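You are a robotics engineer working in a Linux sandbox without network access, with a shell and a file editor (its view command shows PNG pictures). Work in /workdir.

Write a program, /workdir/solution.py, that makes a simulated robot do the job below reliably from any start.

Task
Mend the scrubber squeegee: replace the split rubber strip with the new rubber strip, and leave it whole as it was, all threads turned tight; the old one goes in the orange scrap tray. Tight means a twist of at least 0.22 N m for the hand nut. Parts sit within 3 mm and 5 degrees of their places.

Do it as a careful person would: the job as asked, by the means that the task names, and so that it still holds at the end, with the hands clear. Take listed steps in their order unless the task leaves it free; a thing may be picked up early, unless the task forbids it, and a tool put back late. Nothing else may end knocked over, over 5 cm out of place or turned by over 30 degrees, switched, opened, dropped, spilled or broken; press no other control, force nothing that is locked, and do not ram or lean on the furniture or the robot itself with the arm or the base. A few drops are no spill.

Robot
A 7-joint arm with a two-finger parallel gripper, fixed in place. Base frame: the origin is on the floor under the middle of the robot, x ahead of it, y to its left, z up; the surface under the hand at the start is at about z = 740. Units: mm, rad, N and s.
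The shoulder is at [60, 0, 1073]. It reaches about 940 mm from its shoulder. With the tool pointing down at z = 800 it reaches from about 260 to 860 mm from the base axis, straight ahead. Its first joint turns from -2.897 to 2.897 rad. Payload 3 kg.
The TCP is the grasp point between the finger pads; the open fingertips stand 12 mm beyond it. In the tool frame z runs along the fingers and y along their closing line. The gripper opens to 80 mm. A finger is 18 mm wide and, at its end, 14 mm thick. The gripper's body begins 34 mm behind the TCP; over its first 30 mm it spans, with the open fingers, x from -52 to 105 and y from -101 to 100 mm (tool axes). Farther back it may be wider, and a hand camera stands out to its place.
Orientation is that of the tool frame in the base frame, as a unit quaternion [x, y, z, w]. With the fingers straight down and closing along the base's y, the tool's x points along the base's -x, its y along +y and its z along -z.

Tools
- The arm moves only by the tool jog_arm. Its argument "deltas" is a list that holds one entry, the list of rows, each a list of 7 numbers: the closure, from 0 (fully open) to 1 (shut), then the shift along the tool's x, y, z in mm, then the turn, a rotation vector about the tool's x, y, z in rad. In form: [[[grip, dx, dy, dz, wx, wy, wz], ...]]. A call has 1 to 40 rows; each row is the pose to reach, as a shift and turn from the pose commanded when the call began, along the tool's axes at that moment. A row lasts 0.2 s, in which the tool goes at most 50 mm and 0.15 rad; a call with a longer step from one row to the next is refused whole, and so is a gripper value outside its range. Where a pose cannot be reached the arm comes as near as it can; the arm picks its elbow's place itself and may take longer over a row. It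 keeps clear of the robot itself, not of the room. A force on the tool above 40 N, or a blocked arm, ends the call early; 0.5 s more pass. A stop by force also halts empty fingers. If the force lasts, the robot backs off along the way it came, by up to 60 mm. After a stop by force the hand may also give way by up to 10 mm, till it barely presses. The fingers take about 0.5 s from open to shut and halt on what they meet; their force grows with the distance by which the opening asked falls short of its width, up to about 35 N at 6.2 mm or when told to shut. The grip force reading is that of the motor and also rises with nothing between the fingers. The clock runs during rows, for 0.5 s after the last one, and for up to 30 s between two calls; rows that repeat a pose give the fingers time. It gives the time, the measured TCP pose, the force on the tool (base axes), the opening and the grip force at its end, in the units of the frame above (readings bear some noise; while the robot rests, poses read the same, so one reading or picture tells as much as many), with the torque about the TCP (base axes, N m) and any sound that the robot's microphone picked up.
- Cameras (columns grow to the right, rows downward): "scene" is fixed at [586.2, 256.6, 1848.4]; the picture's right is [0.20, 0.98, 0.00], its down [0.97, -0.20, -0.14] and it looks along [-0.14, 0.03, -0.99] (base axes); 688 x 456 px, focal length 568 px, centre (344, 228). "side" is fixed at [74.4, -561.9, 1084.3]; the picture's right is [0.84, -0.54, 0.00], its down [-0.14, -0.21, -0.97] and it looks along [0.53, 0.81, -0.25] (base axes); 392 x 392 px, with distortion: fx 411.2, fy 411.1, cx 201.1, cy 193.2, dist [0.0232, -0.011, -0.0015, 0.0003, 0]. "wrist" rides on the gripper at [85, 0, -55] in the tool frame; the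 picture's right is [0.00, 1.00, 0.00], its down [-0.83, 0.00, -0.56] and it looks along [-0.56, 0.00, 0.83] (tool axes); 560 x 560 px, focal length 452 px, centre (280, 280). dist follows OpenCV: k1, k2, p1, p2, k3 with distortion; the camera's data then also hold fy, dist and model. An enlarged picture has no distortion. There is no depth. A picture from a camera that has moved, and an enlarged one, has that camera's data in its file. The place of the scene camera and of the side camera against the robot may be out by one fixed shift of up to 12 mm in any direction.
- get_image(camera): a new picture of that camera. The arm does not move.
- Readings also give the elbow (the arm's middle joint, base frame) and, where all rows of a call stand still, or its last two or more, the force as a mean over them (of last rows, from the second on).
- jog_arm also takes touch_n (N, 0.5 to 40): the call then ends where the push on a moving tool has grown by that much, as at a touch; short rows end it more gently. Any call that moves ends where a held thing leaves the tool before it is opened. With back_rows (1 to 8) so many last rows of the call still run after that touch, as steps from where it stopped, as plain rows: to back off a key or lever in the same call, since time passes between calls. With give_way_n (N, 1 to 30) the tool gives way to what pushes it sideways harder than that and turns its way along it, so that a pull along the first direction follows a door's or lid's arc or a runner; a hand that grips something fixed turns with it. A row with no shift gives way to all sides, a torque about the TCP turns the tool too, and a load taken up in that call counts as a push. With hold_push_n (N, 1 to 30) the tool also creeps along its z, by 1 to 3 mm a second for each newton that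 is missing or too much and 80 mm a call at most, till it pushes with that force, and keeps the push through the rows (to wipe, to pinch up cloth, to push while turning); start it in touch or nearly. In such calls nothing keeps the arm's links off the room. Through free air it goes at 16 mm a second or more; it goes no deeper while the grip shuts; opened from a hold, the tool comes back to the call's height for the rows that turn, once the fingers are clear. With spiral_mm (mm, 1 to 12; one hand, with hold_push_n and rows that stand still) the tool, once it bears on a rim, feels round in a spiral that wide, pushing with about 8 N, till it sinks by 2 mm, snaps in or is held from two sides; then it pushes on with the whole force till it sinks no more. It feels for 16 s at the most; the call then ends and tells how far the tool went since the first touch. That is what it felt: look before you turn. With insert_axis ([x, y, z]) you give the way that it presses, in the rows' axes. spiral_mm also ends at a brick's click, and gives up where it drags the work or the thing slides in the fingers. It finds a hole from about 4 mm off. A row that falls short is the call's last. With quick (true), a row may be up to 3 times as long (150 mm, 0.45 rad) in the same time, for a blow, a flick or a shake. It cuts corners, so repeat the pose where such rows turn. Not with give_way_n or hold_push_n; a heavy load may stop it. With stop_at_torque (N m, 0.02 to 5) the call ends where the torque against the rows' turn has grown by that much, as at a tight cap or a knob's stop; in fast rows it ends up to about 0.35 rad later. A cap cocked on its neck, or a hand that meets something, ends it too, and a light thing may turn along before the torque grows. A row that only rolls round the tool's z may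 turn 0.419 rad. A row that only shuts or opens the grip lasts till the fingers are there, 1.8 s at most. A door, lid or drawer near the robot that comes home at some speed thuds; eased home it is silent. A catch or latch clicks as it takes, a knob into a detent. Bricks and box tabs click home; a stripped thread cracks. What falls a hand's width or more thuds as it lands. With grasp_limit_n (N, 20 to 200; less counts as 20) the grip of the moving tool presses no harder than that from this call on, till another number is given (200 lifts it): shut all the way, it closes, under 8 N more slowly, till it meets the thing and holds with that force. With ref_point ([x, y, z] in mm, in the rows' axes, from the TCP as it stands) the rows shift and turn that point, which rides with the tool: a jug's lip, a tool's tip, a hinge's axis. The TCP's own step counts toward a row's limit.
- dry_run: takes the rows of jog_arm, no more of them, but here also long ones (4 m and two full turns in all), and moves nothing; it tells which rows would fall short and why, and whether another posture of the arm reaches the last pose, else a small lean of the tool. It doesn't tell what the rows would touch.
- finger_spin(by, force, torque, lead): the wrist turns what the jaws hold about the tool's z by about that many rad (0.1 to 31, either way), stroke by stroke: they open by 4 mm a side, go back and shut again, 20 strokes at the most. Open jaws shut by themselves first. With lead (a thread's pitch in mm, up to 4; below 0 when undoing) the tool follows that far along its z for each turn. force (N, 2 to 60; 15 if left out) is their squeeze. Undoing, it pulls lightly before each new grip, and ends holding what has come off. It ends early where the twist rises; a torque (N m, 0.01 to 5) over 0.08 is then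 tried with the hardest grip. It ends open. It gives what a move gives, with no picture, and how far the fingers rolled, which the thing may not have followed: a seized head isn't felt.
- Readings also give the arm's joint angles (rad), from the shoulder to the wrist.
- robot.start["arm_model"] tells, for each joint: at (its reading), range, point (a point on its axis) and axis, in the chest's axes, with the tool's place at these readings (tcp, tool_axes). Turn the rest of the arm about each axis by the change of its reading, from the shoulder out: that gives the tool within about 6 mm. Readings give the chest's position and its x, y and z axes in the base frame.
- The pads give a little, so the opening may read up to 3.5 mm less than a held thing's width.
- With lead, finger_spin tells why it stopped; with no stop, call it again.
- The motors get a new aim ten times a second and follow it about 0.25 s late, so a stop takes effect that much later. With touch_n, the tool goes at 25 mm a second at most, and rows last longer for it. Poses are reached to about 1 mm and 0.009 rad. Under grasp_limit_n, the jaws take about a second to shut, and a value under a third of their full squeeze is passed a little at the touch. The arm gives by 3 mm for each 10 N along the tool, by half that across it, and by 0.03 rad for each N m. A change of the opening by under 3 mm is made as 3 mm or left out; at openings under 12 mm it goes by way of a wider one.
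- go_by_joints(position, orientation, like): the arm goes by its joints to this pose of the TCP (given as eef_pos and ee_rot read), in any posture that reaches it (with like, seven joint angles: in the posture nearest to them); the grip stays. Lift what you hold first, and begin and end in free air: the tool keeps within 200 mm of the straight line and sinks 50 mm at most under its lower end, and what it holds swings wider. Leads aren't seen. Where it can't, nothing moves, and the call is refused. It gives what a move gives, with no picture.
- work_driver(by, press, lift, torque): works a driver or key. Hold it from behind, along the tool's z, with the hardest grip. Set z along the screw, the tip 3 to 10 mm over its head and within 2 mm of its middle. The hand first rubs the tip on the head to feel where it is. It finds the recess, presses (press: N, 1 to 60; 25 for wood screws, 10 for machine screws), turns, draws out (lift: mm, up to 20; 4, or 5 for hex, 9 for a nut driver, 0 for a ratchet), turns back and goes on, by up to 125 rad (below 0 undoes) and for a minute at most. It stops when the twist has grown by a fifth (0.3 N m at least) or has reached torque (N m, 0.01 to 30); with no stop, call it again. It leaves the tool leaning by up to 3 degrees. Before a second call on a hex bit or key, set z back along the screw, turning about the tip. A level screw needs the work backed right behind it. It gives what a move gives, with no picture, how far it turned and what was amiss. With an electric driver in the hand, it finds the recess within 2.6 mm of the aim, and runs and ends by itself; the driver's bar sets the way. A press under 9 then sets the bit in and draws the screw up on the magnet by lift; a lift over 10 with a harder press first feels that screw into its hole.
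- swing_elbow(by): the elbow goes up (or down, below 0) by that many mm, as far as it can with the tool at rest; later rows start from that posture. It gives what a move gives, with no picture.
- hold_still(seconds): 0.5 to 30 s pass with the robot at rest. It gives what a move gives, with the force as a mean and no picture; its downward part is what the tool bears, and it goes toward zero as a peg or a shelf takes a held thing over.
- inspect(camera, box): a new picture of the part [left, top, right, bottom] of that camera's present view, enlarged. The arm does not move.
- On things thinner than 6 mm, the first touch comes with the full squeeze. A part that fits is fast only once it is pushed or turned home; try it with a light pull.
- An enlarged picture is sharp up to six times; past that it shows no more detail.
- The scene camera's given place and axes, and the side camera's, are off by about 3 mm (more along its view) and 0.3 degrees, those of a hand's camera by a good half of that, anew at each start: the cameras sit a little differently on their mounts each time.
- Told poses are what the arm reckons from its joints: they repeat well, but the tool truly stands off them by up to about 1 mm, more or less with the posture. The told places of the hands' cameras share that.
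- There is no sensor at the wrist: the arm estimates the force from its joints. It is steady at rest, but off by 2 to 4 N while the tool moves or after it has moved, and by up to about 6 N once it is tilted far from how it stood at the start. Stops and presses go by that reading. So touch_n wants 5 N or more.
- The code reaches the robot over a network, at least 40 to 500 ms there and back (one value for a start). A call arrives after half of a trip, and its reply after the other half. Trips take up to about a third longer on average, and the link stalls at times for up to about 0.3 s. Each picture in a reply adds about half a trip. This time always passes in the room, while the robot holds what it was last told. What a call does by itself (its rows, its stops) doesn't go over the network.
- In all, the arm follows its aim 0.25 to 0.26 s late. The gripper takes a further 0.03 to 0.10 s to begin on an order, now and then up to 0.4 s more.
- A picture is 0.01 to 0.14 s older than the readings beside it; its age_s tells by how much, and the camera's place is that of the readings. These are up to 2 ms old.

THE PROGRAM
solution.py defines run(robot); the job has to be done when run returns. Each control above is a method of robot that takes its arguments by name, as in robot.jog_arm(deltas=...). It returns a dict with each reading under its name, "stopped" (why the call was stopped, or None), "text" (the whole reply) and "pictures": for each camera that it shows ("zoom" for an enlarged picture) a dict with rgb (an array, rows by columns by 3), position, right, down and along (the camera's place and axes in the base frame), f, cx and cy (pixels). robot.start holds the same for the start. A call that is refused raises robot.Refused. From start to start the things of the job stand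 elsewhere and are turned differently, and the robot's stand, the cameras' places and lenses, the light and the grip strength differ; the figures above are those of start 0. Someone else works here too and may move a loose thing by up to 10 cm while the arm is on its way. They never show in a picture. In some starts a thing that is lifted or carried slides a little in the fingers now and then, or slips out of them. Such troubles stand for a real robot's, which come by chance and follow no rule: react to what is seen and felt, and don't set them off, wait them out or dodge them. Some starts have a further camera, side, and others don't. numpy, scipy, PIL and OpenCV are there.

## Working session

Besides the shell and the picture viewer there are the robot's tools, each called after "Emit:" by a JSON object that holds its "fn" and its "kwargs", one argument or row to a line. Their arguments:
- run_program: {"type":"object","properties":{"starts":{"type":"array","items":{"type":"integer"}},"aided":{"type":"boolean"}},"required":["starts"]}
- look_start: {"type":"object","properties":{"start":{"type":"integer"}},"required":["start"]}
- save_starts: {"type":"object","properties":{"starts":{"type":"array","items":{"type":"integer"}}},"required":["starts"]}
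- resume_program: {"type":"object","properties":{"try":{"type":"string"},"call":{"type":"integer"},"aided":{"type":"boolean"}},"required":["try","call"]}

Start 0 reads:
clock: 0.0
eef_pos: [363.7, 324.0, 1058.2]
ee_rot: [-0.001, 1.0, -0.001, 0.0]
contact_force: [0.0, 0.0, 0.0]
ft_torque: [0.0, 0.0, 0.0]
grip_width: 80.0
grasp_force: 0.1
joint angles: [0.813, -0.297, 0.003, 2.426, 0.0, 1.012, 0.817]
elbow: [51.1, -9.0, 1399.0]
chest position: [-0.1, 0.0, 1073.0]
chest axes: [[1.0, 0.0004, 0.0], [-0.0004, 1.0, 0.0], [0.0, 0.0, 1.0]]
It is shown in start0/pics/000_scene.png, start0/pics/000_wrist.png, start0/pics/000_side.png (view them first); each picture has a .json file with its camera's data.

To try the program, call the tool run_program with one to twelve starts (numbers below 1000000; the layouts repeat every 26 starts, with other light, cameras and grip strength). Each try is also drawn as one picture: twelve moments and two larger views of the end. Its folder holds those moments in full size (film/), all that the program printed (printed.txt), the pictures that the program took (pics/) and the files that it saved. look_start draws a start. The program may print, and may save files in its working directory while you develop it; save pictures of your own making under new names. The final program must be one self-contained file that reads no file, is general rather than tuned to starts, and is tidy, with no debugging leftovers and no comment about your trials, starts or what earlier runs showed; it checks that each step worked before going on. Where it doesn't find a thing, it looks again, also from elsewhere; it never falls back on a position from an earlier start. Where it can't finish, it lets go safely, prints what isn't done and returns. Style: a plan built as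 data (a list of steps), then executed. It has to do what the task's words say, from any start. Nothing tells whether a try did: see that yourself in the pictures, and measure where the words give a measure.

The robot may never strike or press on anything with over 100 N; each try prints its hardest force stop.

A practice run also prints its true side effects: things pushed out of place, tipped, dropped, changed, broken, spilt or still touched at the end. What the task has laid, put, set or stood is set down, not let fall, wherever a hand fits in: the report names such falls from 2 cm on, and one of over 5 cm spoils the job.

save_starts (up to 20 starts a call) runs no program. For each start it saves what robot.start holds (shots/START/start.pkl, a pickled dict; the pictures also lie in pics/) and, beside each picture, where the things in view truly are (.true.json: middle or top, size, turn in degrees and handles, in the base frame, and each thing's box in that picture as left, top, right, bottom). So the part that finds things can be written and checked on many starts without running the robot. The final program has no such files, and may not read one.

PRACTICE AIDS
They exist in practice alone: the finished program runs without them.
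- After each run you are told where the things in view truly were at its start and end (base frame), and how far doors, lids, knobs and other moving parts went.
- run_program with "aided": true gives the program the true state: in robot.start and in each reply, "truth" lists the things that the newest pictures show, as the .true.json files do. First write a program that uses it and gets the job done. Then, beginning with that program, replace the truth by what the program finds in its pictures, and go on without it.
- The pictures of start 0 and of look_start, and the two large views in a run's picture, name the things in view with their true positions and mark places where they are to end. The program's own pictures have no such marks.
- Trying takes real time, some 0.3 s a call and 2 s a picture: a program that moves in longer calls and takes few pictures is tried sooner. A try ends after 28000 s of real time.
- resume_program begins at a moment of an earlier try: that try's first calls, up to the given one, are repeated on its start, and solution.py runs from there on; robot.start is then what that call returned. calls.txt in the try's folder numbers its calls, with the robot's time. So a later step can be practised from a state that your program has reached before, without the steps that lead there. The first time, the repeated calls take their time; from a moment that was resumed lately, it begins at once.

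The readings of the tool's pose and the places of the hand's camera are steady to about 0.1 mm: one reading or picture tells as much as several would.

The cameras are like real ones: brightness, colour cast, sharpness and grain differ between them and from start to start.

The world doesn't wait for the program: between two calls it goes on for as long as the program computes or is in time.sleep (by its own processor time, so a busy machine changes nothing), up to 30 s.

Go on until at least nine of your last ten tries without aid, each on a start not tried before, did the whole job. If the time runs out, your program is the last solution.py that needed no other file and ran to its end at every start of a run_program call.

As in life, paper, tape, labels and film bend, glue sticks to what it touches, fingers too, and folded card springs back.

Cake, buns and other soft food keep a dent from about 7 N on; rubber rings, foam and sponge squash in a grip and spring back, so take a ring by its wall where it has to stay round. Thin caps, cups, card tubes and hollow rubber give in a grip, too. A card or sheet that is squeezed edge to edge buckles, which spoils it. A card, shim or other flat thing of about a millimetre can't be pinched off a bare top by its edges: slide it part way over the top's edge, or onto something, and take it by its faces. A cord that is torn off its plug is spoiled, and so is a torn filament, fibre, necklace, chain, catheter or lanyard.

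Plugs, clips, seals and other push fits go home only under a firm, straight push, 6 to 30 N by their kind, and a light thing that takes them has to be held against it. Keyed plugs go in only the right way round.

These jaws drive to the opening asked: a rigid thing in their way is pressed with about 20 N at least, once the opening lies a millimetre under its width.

```bash
cd /workdir; ls -laR . | head -50; cat start0/pics/*.json
```

```text
.:
total 16
drwxr-xr-x  4 agent agent 4096 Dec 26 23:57 .
drwxr-xr-x 22 root  root  4096 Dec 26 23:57 ..
drwxr-xr-x  2 agent agent 4096 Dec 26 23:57 pics
drwxr-xr-x  3 agent agent 4096 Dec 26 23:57 start0

./pics:
total 8
drwxr-xr-x 2 agent agent 4096 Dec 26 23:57 .
drwxr-xr-x 4 agent agent 4096 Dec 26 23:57 ..

./start0:
total 12
drwxr-xr-x 3 agent agent 4096 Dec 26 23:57 .
drwxr-xr-x 4 agent agent 4096 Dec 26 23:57 ..
drwxr-xr-x 2 agent agent 4096 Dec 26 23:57 pics

./start0/pics:
total 1004
drwxr-xr-x 2 agent agent   4096 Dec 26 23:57 .
drwxr-xr-x 3 agent agent   4096 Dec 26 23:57 ..
-rw-r--r-- 1 agent agent    193 Jan  1  1970 000_scene.json
-rw-r--r-- 1 agent agent 438564 Jan  1  1970 000_scene.png
-rw-r--r-- 1 agent agent    274 Jan  1  1970 000_side.json
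-rw-r--r-- 1 agent agent 210047 Jan  1  1970 000_side.png
-rw-r--r-- 1 agent agent    193 Jan  1  1970 000_wrist.json
-rw-r--r-- 1 agent agent 348924 Jan  1  1970 000_wrist.png
{"position": [586.2, 256.6, 1848.4], "right": [0.2007, 0.9797, 0.0], "down": [0.97, -0.1987, -0.1403], "along": [-0.1374, 0.0282, -0.9901], "f": 568.4, "cx": 344.0, "cy": 228.0, "age_s": 0.047}{"position": [74.4, -561.9, 1084.3], "right": [0.8388, -0.5445, 0.0], "down": [-0.1371, -0.2112, -0.9678], "along": [0.5269, 0.8117, -0.2518], "f": 411.2, "cx": 201.1, "cy": 193.2, "fy": 411.1, "dist": [0.0232, -0.011, -0.0015, 0.0003, 0], "model": "radial", "age_s": 0.111}{"position": [278.9, 324.4, 1113.7], "right": [-0.0023, 1.0, -0.001], "down": [0.8268, 0.0025, 0.5625], "along": [0.5625, 0.0005, -0.8268], "f": 451.8, "cx": 280.0, "cy": 280.0, "age_s": 0.032}
```

View /workdir/start0/pics/000_scene.png

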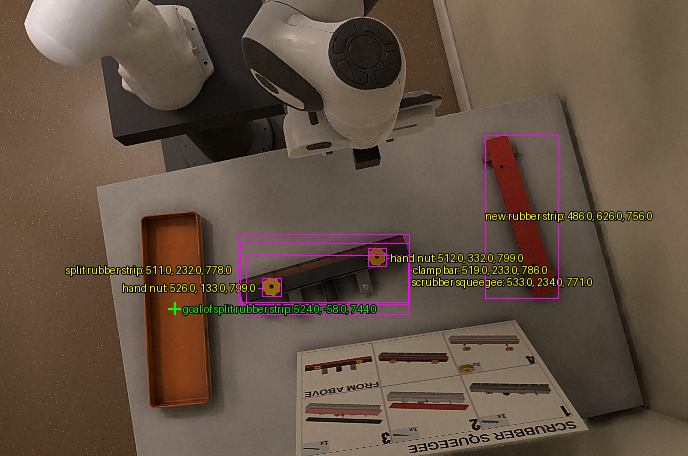

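View /workdir/start0/pics/000_wrist.png

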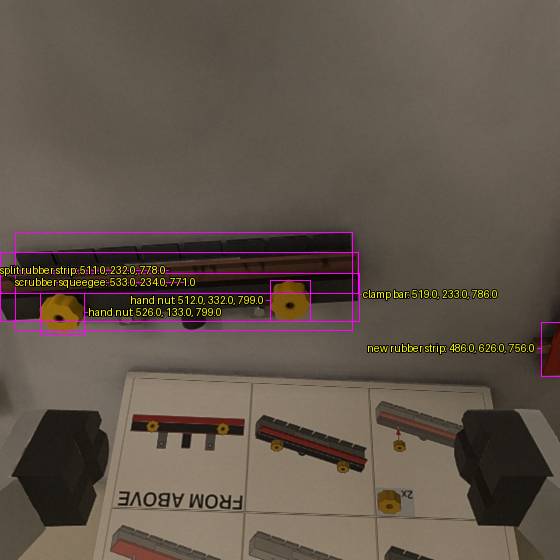

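View /workdir/start0/pics/000_side.png

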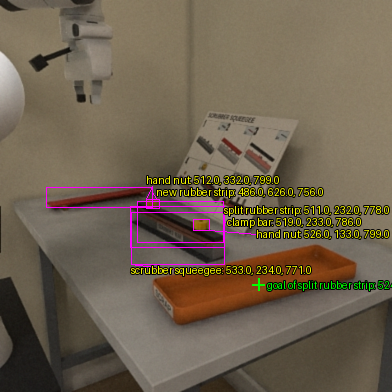

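Emit:
{"fn": "save_starts", "kwargs": {
  "starts": [0,1,2,3,4,5,6,7,8,9,10,11,12]
}}

```text
shots/0: start.pkl, pics/000_scene.true.json, pics/000_wrist.true.json, pics/000_side.true.json
shots/1: start.pkl, pics/000_scene.true.json, pics/000_wrist.true.json, pics/000_side.true.json
shots/2: start.pkl, pics/000_scene.true.json, pics/000_wrist.true.json, pics/000_side.true.json
shots/3: start.pkl, pics/000_scene.true.json, pics/000_wrist.true.json, pics/000_side.true.json
shots/4: start.pkl, pics/000_scene.true.json, pics/000_wrist.true.json, pics/000_side.true.json
shots/5: start.pkl, pics/000_scene.true.json, pics/000_wrist.true.json, pics/000_side.true.json
shots/6: start.pkl, pics/000_scene.true.json, pics/000_wrist.true.json, pics/000_side.true.json
shots/7: start.pkl, pics/000_scene.true.json, pics/000_wrist.true.json, pics/000_side.true.json
shots/8: start.pkl, pics/000_scene.true.json, pics/000_wrist.true.json, pics/000_side.true.json
shots/9: start.pkl, pics/000_scene.true.json, pics/000_wrist.true.json, pics/000_side.true.json
shots/10: start.pkl, pics/000_scene.true.json, pics/000_wrist.true.json, pics/000_side.true.json
shots/11: start.pkl, pics/000_scene.true.json, pics/000_wrist.true.json, pics/000_side.true.json
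shots/12: start.pkl, pics/000_scene.true.json, pics/000_wrist.true.json, pics/000_side.true.json
```

```bash
cd /workdir; nproc; free -g; python3 -c "import numpy, scipy, cv2, PIL; print(numpy.__version__, scipy.__version__, cv2.__version__, PIL.__version__)"; python3 --version; pip list 2>/dev/null
```

```text
2
               total        used        free      shared  buff/cache   available
Mem:               3           0           3           0           0           3
Swap:              0           0           0
2.3.5 1.16.1 4.12.0 12.3.0
Python 3.13.15
```

Emit:
{"fn": "save_starts", "kwargs": {
  "starts": [13,14,15,16,17,18,19,20,21,22,23,24,25]
}}

```text
shots/13: start.pkl, pics/000_scene.true.json, pics/000_wrist.true.json, pics/000_side.true.json
shots/14: start.pkl, pics/000_scene.true.json, pics/000_wrist.true.json, pics/000_side.true.json
shots/15: start.pkl, pics/000_scene.true.json, pics/000_wrist.true.json, pics/000_side.true.json
shots/16: start.pkl, pics/000_scene.true.json, pics/000_wrist.true.json, pics/000_side.true.json
shots/17: start.pkl, pics/000_scene.true.json, pics/000_wrist.true.json, pics/000_side.true.json
shots/18: start.pkl, pics/000_scene.true.json, pics/000_wrist.true.json, pics/000_side.true.json
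shots/19: start.pkl, pics/000_scene.true.json, pics/000_wrist.true.json, pics/000_side.true.json
shots/20: start.pkl, pics/000_scene.true.json, pics/000_wrist.true.json, pics/000_side.true.json
shots/21: start.pkl, pics/000_scene.true.json, pics/000_wrist.true.json, pics/000_side.true.json
shots/22: start.pkl, pics/000_scene.true.json, pics/000_wrist.true.json, pics/000_side.true.json
shots/23: start.pkl, pics/000_scene.true.json, pics/000_wrist.true.json, pics/000_side.true.json
shots/24: start.pkl, pics/000_scene.true.json, pics/000_wrist.true.json, pics/000_side.true.json
shots/25: start.pkl, pics/000_scene.true.json, pics/000_wrist.true.json, pics/000_side.true.json
```

```bash
cd /workdir; ls -R shots/0; cat shots/0/pics/000_scene.true.json; echo; python3 -c "
import pickle
s=pickle.load(open('shots/0/start.pkl','rb'))
for k,v in s.items():
    if k=='pictures':
        for c,p in v.items(): print(c,{a:(b.shape if a=='rgb' else b) for a,b in p.items()})
    else: print(k,repr(v))
"
```

```text
shots/0:
pics
start.pkl

shots/0/pics:
000_scene.json
000_scene.png
000_scene.true.json
000_side.json
000_side.png
000_side.true.json
000_wrist.json
000_wrist.png
000_wrist.true.json
{"time_s": 0.0, "things": [{"name": "scrubber squeegee", "centre": [533.0, 234.0, 771.0], "size": [320.0, 88.0, 62.0], "yaw": -86.0, "tilt": 0, "foot_top_z": [740.0, 802.0], "box": [246, 255, 408, 314]}, {"name": "new rubber strip", "centre": [486.0, 626.0, 756.0], "size": [320.0, 45.0, 5.0], "yaw": -177.0, "tilt": 0, "foot_top_z": [754.0, 759.0], "box": [485, 135, 558, 298]}, {"name": "clamp bar", "centre": [519.0, 233.0, 786.0], "size": [320.0, 24.0, 10.0], "yaw": -86.0, "tilt": 0, "foot_top_z": [781.0, 791.0], "box": [240, 243, 409, 302]}, {"name": "hand nut", "centre": [512.0, 332.0, 799.0],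 "size": [34.0, 34.0, 17.0], "yaw": -86.0, "tilt": 0, "foot_top_z": [791.0, 808.0], "box": [368, 248, 386, 266]}, {"name": "hand nut", "centre": [526.0, 133.0, 799.0], "size": [34.0, 34.0, 17.0], "yaw": -86.0, "tilt": 0, "foot_top_z": [791.0, 808.0], "box": [262, 278, 281, 296]}, {"name": "split rubber strip", "centre": [511.0, 232.0, 778.0], "size": [320.0, 45.0, 5.0], "yaw": -86.0, "tilt": 0, "foot_top_z": [776.0, 781.0], "box": [238, 234, 409, 304]}, {"name": "orange scrap tray", "top": [524.0, -58.0, 744.0], "size": [102.0, 352.0], "yaw": -96.0}]}
stopped None
text 'clock: 0.0\neef_pos: [363.7, 324.0, 1058.2]\nee_rot: [-0.001, 1.0, -0.001, 0.0]\ncontact_force: [0.0, 0.0, 0.0]\nft_torque: [0.0, 0.0, 0.0]\ngrip_width: 80.0\ngrasp_force: 0.1\njoint angles: [0.813, -0.297, 0.003, 2.426, 0.0, 1.012, 0.817]\nelbow: [51.1, -9.0, 1399.0]\nchest position: [-0.1, 0.0, 1073.0]\nchest axes: [[1.0, 0.0004, 0.0], [-0.0004, 1.0, 0.0], [0.0, 0.0, 1.0]]'
clock 0.0
eef_pos [363.7, 324.0, 1058.2]
ee_rot [-0.001, 1.0, -0.001, 0.0]
contact_force [0.0, 0.0, 0.0]
ft_torque [0.0, 0.0, 0.0]
grip_width 80.0
grasp_force 0.1
joint angles [0.813, -0.297, 0.003, 2.426, 0.0, 1.012, 0.817]
elbow [51.1, -9.0, 1399.0]
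chest position [-0.1, 0.0, 1073.0]
chest axes [[1.0, 0.0004, 0.0], [-0.0004, 1.0, 0.0], [0.0, 0.0, 1.0]]
scene {'position': array([ 586.2,  256.6, 1848.4]), 'right': array([0.2007, 0.9797, 0.    ]), 'down': array([ 0.97  , -0.1987, -0.1403]), 'along': array([-0.1374,  0.0282, -0.9901]), 'f': 568.4, 'cx': 344.0, 'cy': 228.0, 'age_s': 0.047, 'rgb': (456, 688, 3)}
wrist {'position': array([ 278.9,  324.4, 1113.7]), 'right': array([-0.0023,  1.    , -0.001 ]), 'down': array([0.8268, 0.0025, 0.5625]), 'along': array([ 5.625e-01,  5.000e-04, -8.268e-01]), 'f': 451.8, 'cx': 280.0, 'cy': 280.0, 'age_s': 0.032, 'rgb': (560, 560, 3)}
side {'position': array([  74.4, -561.9, 1084.3]), 'right': array([ 0.8388, -0.5445,  0.    ]), 'down': array([-0.1371, -0.2112, -0.9678]), 'along': array([ 0.5269,  0.8117, -0.2518]), 'f': 411.2, 'cx': 201.1, 'cy': 193.2, 'fy': 411.1, 'dist': array([ 0.0232, -0.011 , -0.0015,  0.0003,  0.    ]), 'model': 'radial', 'age_s': 0.111, 'rgb': (392, 392, 3)}
arm_model {'at': [0.8135, -0.29601, 0.00419, 2.42636, 0.00035, 1.01194, 0.81647], 'range': [[-2.86234, 2.86234], [-1.72788, 1.72788], [-2.86234, 2.86234], [0.10472, 3.03687], [-2.86234, 2.86234], [-0.57596, 3.12414], [-3.64774, 2.07694]], 'point': [[60.0, 0.0, 0.0], [60.0, 0.0, 0.0], [-3.3, -67.0, 302.3], [50.6, -9.4, 326.3], [303.3, 259.8, 192.4], [303.3, 259.8, 192.4], [363.5, 323.9, 85.4]], 'axis': [[0.0, 0.0, 1.0], [-0.7267, 0.6869, 0.0], [-0.2004, -0.212, 0.9565], [-0.7295, 0.684, -0.0012], [0.5802, 0.6178, -0.5307], [-0.7294, 0.6841, -0.001], [0.0003, -0.0011, -1.0]], 'slides': [False, False, False, False, False, False, False], 'tcp': [363.6, 323.8, -14.6], 'tool_axes': [[-1.0, -0.0009, -0.0003], [-0.0009, 1.0, -0.0011], [0.0003, -0.0011, -1.0]]}
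```

```bash
cd /workdir; python3 -c "
import pickle,json,numpy as np,cv2
ims=[]
for i in range(26):
    s=pickle.load(open(f'shots/{i}/start.pkl','rb'))
    t=json.load(open(f'shots/{i}/pics/000_scene.true.json'))
    print(i,s['eef_pos'],s['ee_rot'],list(s['pictures']),s['chest position'],s['pictures']['scene']['position'],s['pictures']['scene']['rgb'].shape, s['pictures']['wrist']['rgb'].shape,s['pictures']['wrist']['f'])
    for th in t['things']:
        print('    ',th['name'],th.get('centre',th.get('top')),th['size'],th['yaw'],th.get('foot_top_z'))
"
```

```text
0 [363.7, 324.0, 1058.2] [-0.001, 1.0, -0.001, 0.0] ['scene', 'wrist', 'side'] [-0.1, 0.0, 1073.0] [ 586.2  256.6 1848.4] (456, 688, 3) (560, 560, 3) 451.8
     scrubber squeegee [533.0, 234.0, 771.0] [320.0, 88.0, 62.0] -86.0 [740.0, 802.0]
     new rubber strip [486.0, 626.0, 756.0] [320.0, 45.0, 5.0] -177.0 [754.0, 759.0]
     clamp bar [519.0, 233.0, 786.0] [320.0, 24.0, 10.0] -86.0 [781.0, 791.0]
     hand nut [512.0, 332.0, 799.0] [34.0, 34.0, 17.0] -86.0 [791.0, 808.0]
     hand nut [526.0, 133.0, 799.0] [34.0, 34.0, 17.0] -86.0 [791.0, 808.0]
     split rubber strip [511.0, 232.0, 778.0] [320.0, 45.0, 5.0] -86.0 [776.0, 781.0]
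     orange scrap tray [524.0, -58.0, 744.0] [102.0, 352.0] -96.0 None
1 [152.6, -453.4, 1013.3] [0.0, 1.0, 0.0, 0.0] ['scene', 'wrist', 'side'] [0.2, 0.1, 1073.1] [ 4.043e+02 -9.000e-01  1.757e+03] (456, 688, 3) (560, 560, 3) 451.8
     scrubber squeegee [461.0, -295.0, 771.0] [320.0, 88.0, 62.0] -132.0 [740.0, 802.0]
     new rubber strip [658.0, -55.0, 756.0] [320.0, 45.0, 5.0] 138.0 [754.0, 759.0]
     clamp bar [451.0, -286.0, 786.0] [320.0, 24.0, 10.0] -132.0 [781.0, 791.0]
     hand nut [518.0, -211.0, 799.0] [34.0, 34.0, 17.0] -132.0 [791.0, 808.0]
     hand nut [384.0, -360.0, 799.0] [34.0, 34.0, 17.0] -132.0 [791.0, 808.0]
     split rubber strip [445.0, -281.0, 778.0] [320.0, 45.0, 5.0] -132.0 [776.0, 781.0]
     orange scrap tray [237.0, -491.0, 744.0] [102.0, 352.0] -136.0 None
     scrap tray [237.0, -491.0, 755.0] [110.0, 360.0, 30.0] -136.0 [740.0, 770.0]
2 [206.1, 321.6, 1019.7] [0.0, 1.0, -0.001, 0.0] ['scene', 'wrist', 'side'] [0.1, -0.1, 1072.9] [ 164.7  293.  1744.6] (456, 688, 3) (560, 560, 3) 451.8
     scrubber squeegee [568.0, 281.0, 771.0] [320.0, 88.0, 62.0] -105.0 [740.0, 802.0]
     new rubber strip [588.0, 509.0, 756.0] [320.0, 45.0, 5.0] 164.0 [754.0, 759.0]
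     clamp bar [555.0, 285.0, 786.0] [320.0, 24.0, 10.0] -105.0 [781.0, 791.0]
     hand nut [580.0, 381.0, 799.0] [34.0, 34.0, 17.0] -105.0 [791.0, 808.0]
     hand nut [529.0, 188.0, 799.0] [34.0, 34.0, 17.0] -105.0 [791.0, 808.0]
     split rubber strip [547.0, 286.0, 778.0] [320.0, 45.0, 5.0] -105.0 [776.0, 781.0]
     orange scrap tray [470.0, -54.0, 744.0] [102.0, 352.0] -106.0 None
3 [403.7, 315.9, 994.6] [0.0, 1.0, 0.0, -0.001] ['scene', 'wrist', 'side'] [0.2, 0.1, 1072.9] [-122.8  618.8 1746.4] (456, 688, 3) (560, 560, 3) 451.8
     scrubber squeegee [219.0, 702.0, 771.0] [320.0, 88.0, 62.0] -34.0 [740.0, 802.0]
     new rubber strip [3.0, 806.0, 756.0] [320.0, 45.0, 5.0] -123.0 [754.0, 759.0]
     clamp bar [212.0, 690.0, 786.0] [320.0, 24.0, 10.0] -34.0 [781.0, 791.0]
     hand nut [128.0, 746.0, 799.0] [34.0, 34.0, 17.0] -34.0 [791.0, 808.0]
     hand nut [295.0, 635.0, 799.0] [34.0, 34.0, 17.0] -34.0 [791.0, 808.0]
     split rubber strip [207.0, 684.0, 778.0] [320.0, 45.0, 5.0] -34.0 [776.0, 781.0]
     orange scrap tray [456.0, 509.0, 744.0] [102.0, 352.0] -38.0 None
     scrap tray [456.0, 509.0, 755.0] [110.0, 360.0, 30.0] -38.0 [740.0, 770.0]
4 [132.7, 351.5, 1067.9] [-0.003, 1.0, -0.003, 0.002] ['scene', 'wrist', 'side'] [0.1, -0.1, 1072.9] [ 211.1  391.  1859.5] (456, 688, 3) (560, 560, 3) 451.8
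     scrubber squeegee [465.0, 328.0, 771.0] [320.0, 88.0, 62.0] -106.0 [740.0, 802.0]
     new rubber strip [462.0, 553.0, 756.0] [320.0, 45.0, 5.0] 162.0 [754.0, 759.0]
     clamp bar [452.0, 332.0, 786.0] [320.0, 24.0, 10.0] -106.0 [781.0, 791.0]
     hand nut [479.0, 428.0, 799.0] [34.0, 34.0, 17.0] -106.0 [791.0, 808.0]
     hand nut [425.0, 236.0, 799.0] [34.0, 34.0, 17.0] -106.0 [791.0, 808.0]
     split rubber strip [445.0, 334.0, 778.0] [320.0, 45.0, 5.0] -106.0 [776.0, 781.0]
     orange scrap tray [556.0, -94.0, 744.0] [102.0, 352.0] -75.0 None
5 [-103.6, 400.1, 1019.0] [0.0, 1.0, 0.0, 0.001] ['scene', 'wrist', 'side'] [-0.1, -0.2, 1073.0] [ -78.9  151.8 2126.2] (456, 688, 3) (560, 560, 3) 451.8
     scrubber squeegee [163.0, 515.0, 771.0] [320.0, 88.0, 62.0] -58.0 [740.0, 802.0]
     new rubber strip [-11.0, 771.0, 756.0] [320.0, 45.0, 5.0] -148.0 [754.0, 759.0]
     clamp bar [151.0, 507.0, 786.0] [320.0, 24.0, 10.0] -58.0 [781.0, 791.0]
     hand nut [99.0, 593.0, 799.0] [34.0, 34.0, 17.0] -58.0 [791.0, 808.0]
     hand nut [204.0, 422.0, 799.0] [34.0, 34.0, 17.0] -58.0 [791.0, 808.0]
     split rubber strip [145.0, 504.0, 778.0] [320.0, 45.0, 5.0] -58.0 [776.0, 781.0]
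     orange scrap tray [425.0, 305.0, 744.0] [102.0, 352.0] -46.0 None
6 [369.6, 420.3, 1053.8] [0.0, 1.0, 0.0, 0.0] ['scene', 'wrist', 'side'] [-0.1, -0.0, 1073.1] [ 211.2  606.9 1852.8] (456, 688, 3) (560, 560, 3) 451.8
     scrubber squeegee [246.0, 571.0, 771.0] [320.0, 88.0, 62.0] -50.0 [740.0, 802.0]
     new rubber strip [35.0, 799.0, 756.0] [320.0, 45.0, 5.0] -140.0 [754.0, 759.0]
     clamp bar [235.0, 562.0, 786.0] [320.0, 24.0, 10.0] -50.0 [781.0, 791.0]
     hand nut [171.0, 638.0, 799.0] [34.0, 34.0, 17.0] -50.0 [791.0, 808.0]
     hand nut [300.0, 485.0, 799.0] [34.0, 34.0, 17.0] -50.0 [791.0, 808.0]
     split rubber strip [230.0, 557.0, 778.0] [320.0, 45.0, 5.0] -50.0 [776.0, 781.0]
     orange scrap tray [561.0, 382.0, 744.0] [102.0, 352.0] -45.0 None
     scrap tray [561.0, 382.0, 755.0] [110.0, 360.0, 30.0] -45.0 [740.0, 770.0]
     squeegee leaflet [408.0, 740.0, 873.0] [420.0, 193.0, 265.0] -34.0 [740.0, 1005.0]
7 [77.2, 380.0, 1077.5] [0.0, 1.0, 0.0, 0.0] ['scene', 'wrist', 'side'] [0.0, -0.2, 1073.0] [ 172.3  255.  1797.4] (456, 688, 3) (560, 560, 3) 451.8
     scrubber squeegee [277.0, 671.0, 771.0] [320.0, 88.0, 62.0] -33.0 [740.0, 802.0]
     new rubber strip [9.0, 828.0, 756.0] [320.0, 45.0, 5.0] -123.0 [754.0, 759.0]
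     clamp bar [269.0, 659.0, 786.0] [320.0, 24.0, 10.0] -33.0 [781.0, 791.0]
     hand nut [186.0, 714.0, 799.0] [34.0, 34.0, 17.0] -33.0 [791.0, 808.0]
     hand nut [353.0, 605.0, 799.0] [34.0, 34.0, 17.0] -33.0 [791.0, 808.0]
     split rubber strip [265.0, 653.0, 778.0] [320.0, 45.0, 5.0] -33.0 [776.0, 781.0]
     orange scrap tray [519.0, 409.0, 744.0] [102.0, 352.0] -47.0 None
8 [405.1, -239.8, 1050.8] [-0.001, 1.0, 0.001, 0.0] ['scene', 'wrist', 'side'] [0.1, -0.0, 1073.0] [ 306.5  292.  2138.6] (456, 688, 3) (560, 560, 3) 451.8
     scrubber squeegee [366.0, -167.0, 771.0] [320.0, 88.0, 62.0] -138.0 [740.0, 802.0]
     new rubber strip [685.0, 70.0, 756.0] [320.0, 45.0, 5.0] 136.0 [754.0, 759.0]
     clamp bar [356.0, -157.0, 786.0] [320.0, 24.0, 10.0] -138.0 [781.0, 791.0]
     hand nut [430.0, -90.0, 799.0] [34.0, 34.0, 17.0] -138.0 [791.0, 808.0]
     hand nut [282.0, -225.0, 799.0] [34.0, 34.0, 17.0] -138.0 [791.0, 808.0]
     split rubber strip [351.0, -152.0, 778.0] [320.0, 45.0, 5.0] -138.0 [776.0, 781.0]
     orange scrap tray [234.0, -413.0, 744.0] [102.0, 352.0] -128.0 None
     squeegee leaflet [672.0, -350.0, 873.0] [420.0, 193.0, 265.0] -154.0 [740.0, 1005.0]
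     scrap tray [234.0, -413.0, 755.0] [110.0, 360.0, 30.0] -128.0 [740.0, 770.0]
9 [177.1, 488.8, 1017.8] [0.0, 1.0, 0.0, 0.0] ['scene', 'wrist', 'side'] [0.0, -0.0, 1073.2] [ 476.5  328.9 1858.4] (456, 688, 3) (560, 560, 3) 451.8
     scrubber squeegee [500.0, 264.0, 771.0] [320.0, 88.0, 62.0] -96.0 [740.0, 802.0]
     new rubber strip [520.0, 574.0, 756.0] [320.0, 45.0, 5.0] 174.0 [754.0, 759.0]
     clamp bar [486.0, 266.0, 786.0] [320.0, 24.0, 10.0] -96.0 [781.0, 791.0]
     hand nut [497.0, 365.0, 799.0] [34.0, 34.0, 17.0] -96.0 [791.0, 808.0]
     hand nut [476.0, 166.0, 799.0] [34.0, 34.0, 17.0] -96.0 [791.0, 808.0]
     split rubber strip [479.0, 267.0, 778.0] [320.0, 45.0, 5.0] -96.0 [776.0, 781.0]
     orange scrap tray [511.0, -114.0, 744.0] [102.0, 352.0] -92.0 None
     strip rest [520.0, 574.0, 747.0] [262.0, 70.0, 14.0] 174.0 [740.0, 754.0]
10 [-65.9, 404.8, 1007.4] [0.0, 1.0, -0.001, 0.001] ['scene', 'wrist', 'side'] [0.1, 0.0, 1073.0] [  40.   278.4 1839.2] (456, 688, 3) (560, 560, 3) 451.8
     scrubber squeegee [213.0, 650.0, 771.0] [320.0, 88.0, 62.0] -52.0 [740.0, 802.0]
     new rubber strip [20.0, 781.0, 756.0] [320.0, 45.0, 5.0] -147.0 [754.0, 759.0]
     clamp bar [202.0, 641.0, 786.0] [320.0, 24.0, 10.0] -52.0 [781.0, 791.0]
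     hand nut [141.0, 720.0, 799.0] [34.0, 34.0, 17.0] -52.0 [791.0, 808.0]
     hand nut [264.0, 563.0, 799.0] [34.0, 34.0, 17.0] -52.0 [791.0, 808.0]
     split rubber strip [196.0, 637.0, 778.0] [320.0, 45.0, 5.0] -52.0 [776.0, 781.0]
     orange scrap tray [507.0, 291.0, 744.0] [102.0, 352.0] -37.0 None
11 [332.7, 450.0, 1066.2] [0.0, 1.0, 0.0, 0.0] ['scene', 'wrist', 'side'] [-0.3, 0.2, 1073.1] [ 497.6   72.5 1841.3] (456, 688, 3) (560, 560, 3) 451.8
     scrubber squeegee [461.0, 211.0, 771.0] [320.0, 88.0, 62.0] -107.0 [740.0, 802.0]
     new rubber strip [537.0, 512.0, 756.0] [320.0, 45.0, 5.0] 163.0 [754.0, 759.0]
     clamp bar [448.0, 215.0, 786.0] [320.0, 24.0, 10.0] -107.0 [781.0, 791.0]
     hand nut [477.0, 311.0, 799.0] [34.0, 34.0, 17.0] -107.0 [791.0, 808.0]
     hand nut [419.0, 119.0, 799.0] [34.0, 34.0, 17.0] -107.0 [791.0, 808.0]
     split rubber strip [441.0, 217.0, 778.0] [320.0, 45.0, 5.0] -107.0 [776.0, 781.0]
     orange scrap tray [487.0, -124.0, 744.0] [102.0, 352.0] -79.0 None
     strip rest [537.0, 512.0, 747.0] [262.0, 70.0, 14.0] 163.0 [740.0, 754.0]
12 [207.7, 343.3, 1036.3] [0.0, 1.0, 0.0, 0.0] ['scene', 'wrist', 'side'] [-0.0, 0.0, 1073.0] [9.0000e-01 2.4780e+02 2.0944e+03] (456, 688, 3) (560, 560, 3) 451.8
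     scrubber squeegee [492.0, 263.0, 771.0] [320.0, 88.0, 62.0] -82.0 [740.0, 802.0]
     new rubber strip [435.0, 568.0, 756.0] [320.0, 45.0, 5.0] -172.0 [754.0, 759.0]
     clamp bar [478.0, 261.0, 786.0] [320.0, 24.0, 10.0] -82.0 [781.0, 791.0]
     hand nut [464.0, 360.0, 799.0] [34.0, 34.0, 17.0] -82.0 [791.0, 808.0]
     hand nut [492.0, 162.0, 799.0] [34.0, 34.0, 17.0] -82.0 [791.0, 808.0]
     split rubber strip [471.0, 260.0, 778.0] [320.0, 45.0, 5.0] -82.0 [776.0, 781.0]
     orange scrap tray [513.0, -10.0, 744.0] [102.0, 352.0] -92.0 None
     strip rest [435.0, 568.0, 747.0] [262.0, 70.0, 14.0] -172.0 [740.0, 754.0]
13 [137.2, 417.9, 1094.9] [0.0, 1.0, 0.0, 0.0] ['scene', 'wrist', 'side'] [0.0, -0.0, 1072.9] [  84.3  359.7 1784.7] (456, 688, 3) (560, 560, 3) 451.8
     scrubber squeegee [342.0, 543.0, 771.0] [320.0, 88.0, 62.0] -41.0 [740.0, 802.0]
     new rubber strip [100.0, 737.0, 756.0] [320.0, 45.0, 5.0] -131.0 [754.0, 759.0]
     clamp bar [333.0, 532.0, 786.0] [320.0, 24.0, 10.0] -41.0 [781.0, 791.0]
     hand nut [258.0, 598.0, 799.0] [34.0, 34.0, 17.0] -41.0 [791.0, 808.0]
     hand nut [408.0, 467.0, 799.0] [34.0, 34.0, 17.0] -41.0 [791.0, 808.0]
     split rubber strip [328.0, 527.0, 778.0] [320.0, 45.0, 5.0] -41.0 [776.0, 781.0]
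     orange scrap tray [548.0, 334.0, 744.0] [102.0, 352.0] -36.0 None
14 [207.9, 377.2, 1095.8] [0.0, 1.0, 0.0, 0.0] ['scene', 'wrist', 'side'] [0.1, -0.1, 1073.2] [ -18.8  491.1 1805.2] (456, 688, 3) (560, 560, 3) 451.8
     scrubber squeegee [343.0, 558.0, 771.0] [320.0, 88.0, 62.0] -29.0 [740.0, 802.0]
     new rubber strip [64.0, 694.0, 756.0] [320.0, 45.0, 5.0] -119.0 [754.0, 759.0]
     clamp bar [336.0, 546.0, 786.0] [320.0, 24.0, 10.0] -29.0 [781.0, 791.0]
     hand nut [248.0, 593.0, 799.0] [34.0, 34.0, 17.0] -29.0 [791.0, 808.0]
     hand nut [424.0, 498.0, 799.0] [34.0, 34.0, 17.0] -29.0 [791.0, 808.0]
     split rubber strip [332.0, 539.0, 778.0] [320.0, 45.0, 5.0] -29.0 [776.0, 781.0]
     orange scrap tray [577.0, 341.0, 744.0] [102.0, 352.0] -39.0 None
15 [-118.8, 468.7, 989.3] [0.0, 1.0, 0.0, 0.0] ['scene', 'wrist', 'side'] [-0.0, -0.1, 1073.0] [ 156.   284.9 1727.1] (456, 688, 3) (560, 560, 3) 451.8
     scrubber squeegee [206.0, 555.0, 771.0] [320.0, 88.0, 62.0] -54.0 [740.0, 802.0]
     new rubber strip [64.0, 717.0, 756.0] [320.0, 45.0, 5.0] -147.0 [754.0, 759.0]
     clamp bar [195.0, 546.0, 786.0] [320.0, 24.0, 10.0] -54.0 [781.0, 791.0]
     hand nut [136.0, 627.0, 799.0] [34.0, 34.0, 17.0] -54.0 [791.0, 808.0]
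     hand nut [254.0, 466.0, 799.0] [34.0, 34.0, 17.0] -54.0 [791.0, 808.0]
     split rubber strip [189.0, 542.0, 778.0] [320.0, 45.0, 5.0] -54.0 [776.0, 781.0]
     orange scrap tray [366.0, 344.0, 744.0] [102.0, 352.0] -45.0 None
     strip rest [64.0, 717.0, 747.0] [262.0, 70.0, 14.0] -147.0 [740.0, 754.0]
16 [510.8, -151.9, 1084.7] [0.0, 1.0, 0.0, -0.001] ['scene', 'wrist', 'side'] [-0.1, -0.1, 1073.1] [ 284.9  160.3 1817. ] (456, 688, 3) (560, 560, 3) 451.8
     scrubber squeegee [583.0, 209.0, 771.0] [320.0, 88.0, 62.0] -97.0 [740.0, 802.0]
     new rubber strip [609.0, 518.0, 756.0] [320.0, 45.0, 5.0] 173.0 [754.0, 759.0]
     clamp bar [569.0, 211.0, 786.0] [320.0, 24.0, 10.0] -97.0 [781.0, 791.0]
     hand nut [582.0, 310.0, 799.0] [34.0, 34.0, 17.0] -97.0 [791.0, 808.0]
     hand nut [556.0, 112.0, 799.0] [34.0, 34.0, 17.0] -97.0 [791.0, 808.0]
     split rubber strip [561.0, 212.0, 778.0] [320.0, 45.0, 5.0] -97.0 [776.0, 781.0]
     orange scrap tray [617.0, -160.0, 744.0] [102.0, 352.0] -95.0 None
     scrap tray [617.0, -160.0, 755.0] [110.0, 360.0, 30.0] -95.0 [740.0, 770.0]
17 [227.9, -300.8, 1031.2] [0.001, 1.0, 0.0, 0.0] ['scene', 'wrist', 'side'] [0.1, 0.0, 1073.1] [ 718.7 -204.  1824. ] (456, 688, 3) (560, 560, 3) 451.8
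     scrubber squeegee [559.0, -135.0, 771.0] [320.0, 88.0, 62.0] -152.0 [740.0, 802.0]
     new rubber strip [825.0, 24.0, 756.0] [320.0, 45.0, 5.0] 118.0 [754.0, 759.0]
     clamp bar [553.0, -123.0, 786.0] [320.0, 24.0, 10.0] -152.0 [781.0, 791.0]
     hand nut [641.0, -75.0, 799.0] [34.0, 34.0, 17.0] -152.0 [791.0, 808.0]
     hand nut [465.0, -170.0, 799.0] [34.0, 34.0, 17.0] -152.0 [791.0, 808.0]
     split rubber strip [549.0, -116.0, 778.0] [320.0, 45.0, 5.0] -152.0 [776.0, 781.0]
     orange scrap tray [343.0, -397.0, 744.0] [102.0, 352.0] -131.0 None
     scrap tray [343.0, -397.0, 755.0] [110.0, 360.0, 30.0] -131.0 [740.0, 770.0]
18 [435.9, -90.7, 1069.8] [0.001, 1.0, 0.0, 0.0] ['scene', 'wrist', 'side'] [-0.1, 0.2, 1073.1] [ 564.3 -290.6 1818.3] (456, 688, 3) (560, 560, 3) 451.8
     scrubber squeegee [530.0, -235.0, 771.0] [320.0, 88.0, 62.0] -136.0 [740.0, 802.0]
     new rubber strip [743.0, -9.0, 756.0] [320.0, 45.0, 5.0] 134.0 [754.0, 759.0]
     clamp bar [520.0, -225.0, 786.0] [320.0, 24.0, 10.0] -136.0 [781.0, 791.0]
     hand nut [592.0, -155.0, 799.0] [34.0, 34.0, 17.0] -136.0 [791.0, 808.0]
     hand nut [448.0, -294.0, 799.0] [34.0, 34.0, 17.0] -136.0 [791.0, 808.0]
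     split rubber strip [515.0, -219.0, 778.0] [320.0, 45.0, 5.0] -136.0 [776.0, 781.0]
     orange scrap tray [281.0, -441.0, 744.0] [102.0, 352.0] -125.0 None
     squeegee leaflet [688.0, -371.0, 873.0] [420.0, 193.0, 265.0] -137.0 [740.0, 1005.0]
19 [532.3, 31.1, 1032.4] [0.0, 1.0, 0.0, 0.0] ['scene', 'wrist', 'side'] [0.0, 0.1, 1073.0] [ 186.8  234.7 1787.3] (456, 688, 3) (560, 560, 3) 451.8
     scrubber squeegee [601.0, 329.0, 771.0] [320.0, 88.0, 62.0] -95.0 [740.0, 802.0]
     new rubber strip [605.0, 547.0, 756.0] [320.0, 45.0, 5.0] 168.0 [754.0, 759.0]
     clamp bar [588.0, 331.0, 786.0] [320.0, 24.0, 10.0] -95.0 [781.0, 791.0]
     hand nut [597.0, 430.0, 799.0] [34.0, 34.0, 17.0] -95.0 [791.0, 808.0]
     hand nut [578.0, 231.0, 799.0] [34.0, 34.0, 17.0] -95.0 [791.0, 808.0]
     split rubber strip [580.0, 332.0, 778.0] [320.0, 45.0, 5.0] -95.0 [776.0, 781.0]
     orange scrap tray [529.0, -169.0, 744.0] [102.0, 352.0] -88.0 None
     scrap tray [529.0, -169.0, 755.0] [110.0, 360.0, 30.0] -88.0 [740.0, 770.0]
     squeegee leaflet [798.0, 160.0, 873.0] [420.0, 193.0, 265.0] -87.0 [740.0, 1005.0]
20 [364.8, -146.2, 1064.3] [0.001, 1.0, 0.0, 0.0] ['scene', 'wrist', 'side'] [-0.1, -0.1, 1073.0] [ 505.   199.3 1832.7] (456, 688, 3) (560, 560, 3) 451.8
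     scrubber squeegee [520.0, -144.0, 771.0] [320.0, 88.0, 62.0] -143.0 [740.0, 802.0]
     new rubber strip [837.0, 68.0, 756.0] [320.0, 45.0, 5.0] 127.0 [754.0, 759.0]
     clamp bar [512.0, -133.0, 786.0] [320.0, 24.0, 10.0] -143.0 [781.0, 791.0]
     hand nut [592.0, -73.0, 799.0] [34.0, 34.0, 17.0] -143.0 [791.0, 808.0]
     hand nut [432.0, -193.0, 799.0] [34.0, 34.0, 17.0] -143.0 [791.0, 808.0]
     split rubber strip [507.0, -127.0, 778.0] [320.0, 45.0, 5.0] -143.0 [776.0, 781.0]
     orange scrap tray [421.0, -498.0, 744.0] [102.0, 352.0] -126.0 None
21 [333.0, 390.0, 1090.6] [0.0, 1.0, 0.0, 0.0] ['scene', 'wrist', 'side'] [0.1, 0.1, 1072.8] [ 101.1  317.3 2153.5] (456, 688, 3) (560, 560, 3) 451.8
     scrubber squeegee [516.0, 242.0, 771.0] [320.0, 88.0, 62.0] -98.0 [740.0, 802.0]
     new rubber strip [546.0, 550.0, 756.0] [320.0, 45.0, 5.0] 172.0 [754.0, 759.0]
     clamp bar [502.0, 244.0, 786.0] [320.0, 24.0, 10.0] -98.0 [781.0, 791.0]
     hand nut [516.0, 343.0, 799.0] [34.0, 34.0, 17.0] -98.0 [791.0, 808.0]
     hand nut [488.0, 145.0, 799.0] [34.0, 34.0, 17.0] -98.0 [791.0, 808.0]
     split rubber strip [495.0, 245.0, 778.0] [320.0, 45.0, 5.0] -98.0 [776.0, 781.0]
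     orange scrap tray [571.0, -147.0, 744.0] [102.0, 352.0] -82.0 None
     strip rest [546.0, 550.0, 747.0] [262.0, 70.0, 14.0] 172.0 [740.0, 754.0]
22 [388.2, 133.5, 1074.3] [0.0, 1.0, 0.0, 0.0] ['scene', 'wrist', 'side'] [0.1, -0.2, 1072.9] [ 3.9970e+02 -1.1000e+00  1.8313e+03] (456, 688, 3) (560, 560, 3) 451.8
     scrubber squeegee [751.0, -217.0, 771.0] [320.0, 88.0, 62.0] -128.0 [740.0, 802.0]
     new rubber strip [929.0, 37.0, 756.0] [320.0, 45.0, 5.0] 142.0 [754.0, 759.0]
     clamp bar [740.0, -209.0, 786.0] [320.0, 24.0, 10.0] -128.0 [781.0, 791.0]
     hand nut [801.0, -129.0, 799.0] [34.0, 34.0, 17.0] -128.0 [791.0, 808.0]
     hand nut [679.0, -288.0, 799.0] [34.0, 34.0, 17.0] -128.0 [791.0, 808.0]
     split rubber strip [734.0, -204.0, 778.0] [320.0, 45.0, 5.0] -128.0 [776.0, 781.0]
     orange scrap tray [445.0, -352.0, 744.0] [102.0, 352.0] -149.0 None
23 [134.3, 527.7, 1084.3] [-0.001, 1.0, 0.001, 0.0] ['scene', 'wrist', 'side'] [0.0, -0.1, 1073.1] [ 523.   562.1 1783.9] (456, 688, 3) (560, 560, 3) 451.8
     scrubber squeegee [231.0, 592.0, 771.0] [320.0, 88.0, 62.0] -45.0 [740.0, 802.0]
     new rubber strip [2.0, 801.0, 756.0] [320.0, 45.0, 5.0] -135.0 [754.0, 759.0]
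     clamp bar [221.0, 582.0, 786.0] [320.0, 24.0, 10.0] -45.0 [781.0, 791.0]
     hand nut [150.0, 652.0, 799.0] [34.0, 34.0, 17.0] -45.0 [791.0, 808.0]
     hand nut [292.0, 511.0, 799.0] [34.0, 34.0, 17.0] -45.0 [791.0, 808.0]
     split rubber strip [216.0, 577.0, 778.0] [320.0, 45.0, 5.0] -45.0 [776.0, 781.0]
     orange scrap tray [467.0, 381.0, 744.0] [102.0, 352.0] -55.0 None
     squeegee leaflet [375.0, 776.0, 873.0] [420.0, 193.0, 265.0] -34.0 [740.0, 1005.0]
24 [338.6, -375.9, 992.8] [0.001, 1.0, -0.001, 0.0] ['scene', 'wrist', 'side'] [0.0, -0.1, 1073.0] [ 802.3 -242.  1815.1] (456, 688, 3) (560, 560, 3) 451.8
     scrubber squeegee [698.0, -166.0, 771.0] [320.0, 88.0, 62.0] -145.0 [740.0, 802.0]
     new rubber strip [943.0, 24.0, 756.0] [320.0, 45.0, 5.0] 125.0 [754.0, 759.0]
     clamp bar [690.0, -155.0, 786.0] [320.0, 24.0, 10.0] -145.0 [781.0, 791.0]
     hand nut [771.0, -97.0, 799.0] [34.0, 34.0, 17.0] -145.0 [791.0, 808.0]
     hand nut [608.0, -212.0, 799.0] [34.0, 34.0, 17.0] -145.0 [791.0, 808.0]
     split rubber strip [685.0, -149.0, 778.0] [320.0, 45.0, 5.0] -145.0 [776.0, 781.0]
     orange scrap tray [415.0, -392.0, 744.0] [102.0, 352.0] -129.0 None
     scrap tray [415.0, -392.0, 755.0] [110.0, 360.0, 30.0] -129.0 [740.0, 770.0]
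25 [7.3, 430.7, 999.8] [0.0, 1.0, 0.0, 0.0] ['scene', 'wrist', 'side'] [0.0, -0.2, 1073.0] [  -4.9  221.6 1810.7] (456, 688, 3) (560, 560, 3) 451.8
     scrubber squeegee [210.0, 487.0, 771.0] [320.0, 88.0, 62.0] -52.0 [740.0, 802.0]
     new rubber strip [-12.0, 819.0, 756.0] [320.0, 45.0, 5.0] -144.0 [754.0, 759.0]
     clamp bar [199.0, 479.0, 786.0] [320.0, 24.0, 10.0] -52.0 [781.0, 791.0]
     hand nut [137.0, 557.0, 799.0] [34.0, 34.0, 17.0] -52.0 [791.0, 808.0]
     hand nut [261.0, 400.0, 799.0] [34.0, 34.0, 17.0] -52.0 [791.0, 808.0]
     split rubber strip [193.0, 474.0, 778.0] [320.0, 45.0, 5.0] -52.0 [776.0, 781.0]
     orange scrap tray [496.0, 343.0, 744.0] [102.0, 352.0] -48.0 None
```

```bash
cd /workdir; mkdir -p view; python3 -c "
import pickle,json,numpy as np,cv2
for k,rng in enumerate([range(0,9),range(9,18),range(18,26)]):
    ims=[]
    for i in rng:
        s=pickle.load(open(f'shots/{i}/start.pkl','rb'))
        im=s['pictures']['scene']['rgb'][:,:,::-1].copy()
        im=cv2.resize(im,(660,440))
        cv2.putText(im,str(i),(10,30),0,1,(0,255,0),2)
        ims.append(im)
    while len(ims)<9: ims.append(ims[0]*0)
    cv2.imwrite(f'view/sheet{k}.png',np.vstack([np.hstack(ims[j:j+3]) for j in (0,3,6)]))
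"
```

```text
(no output)
```

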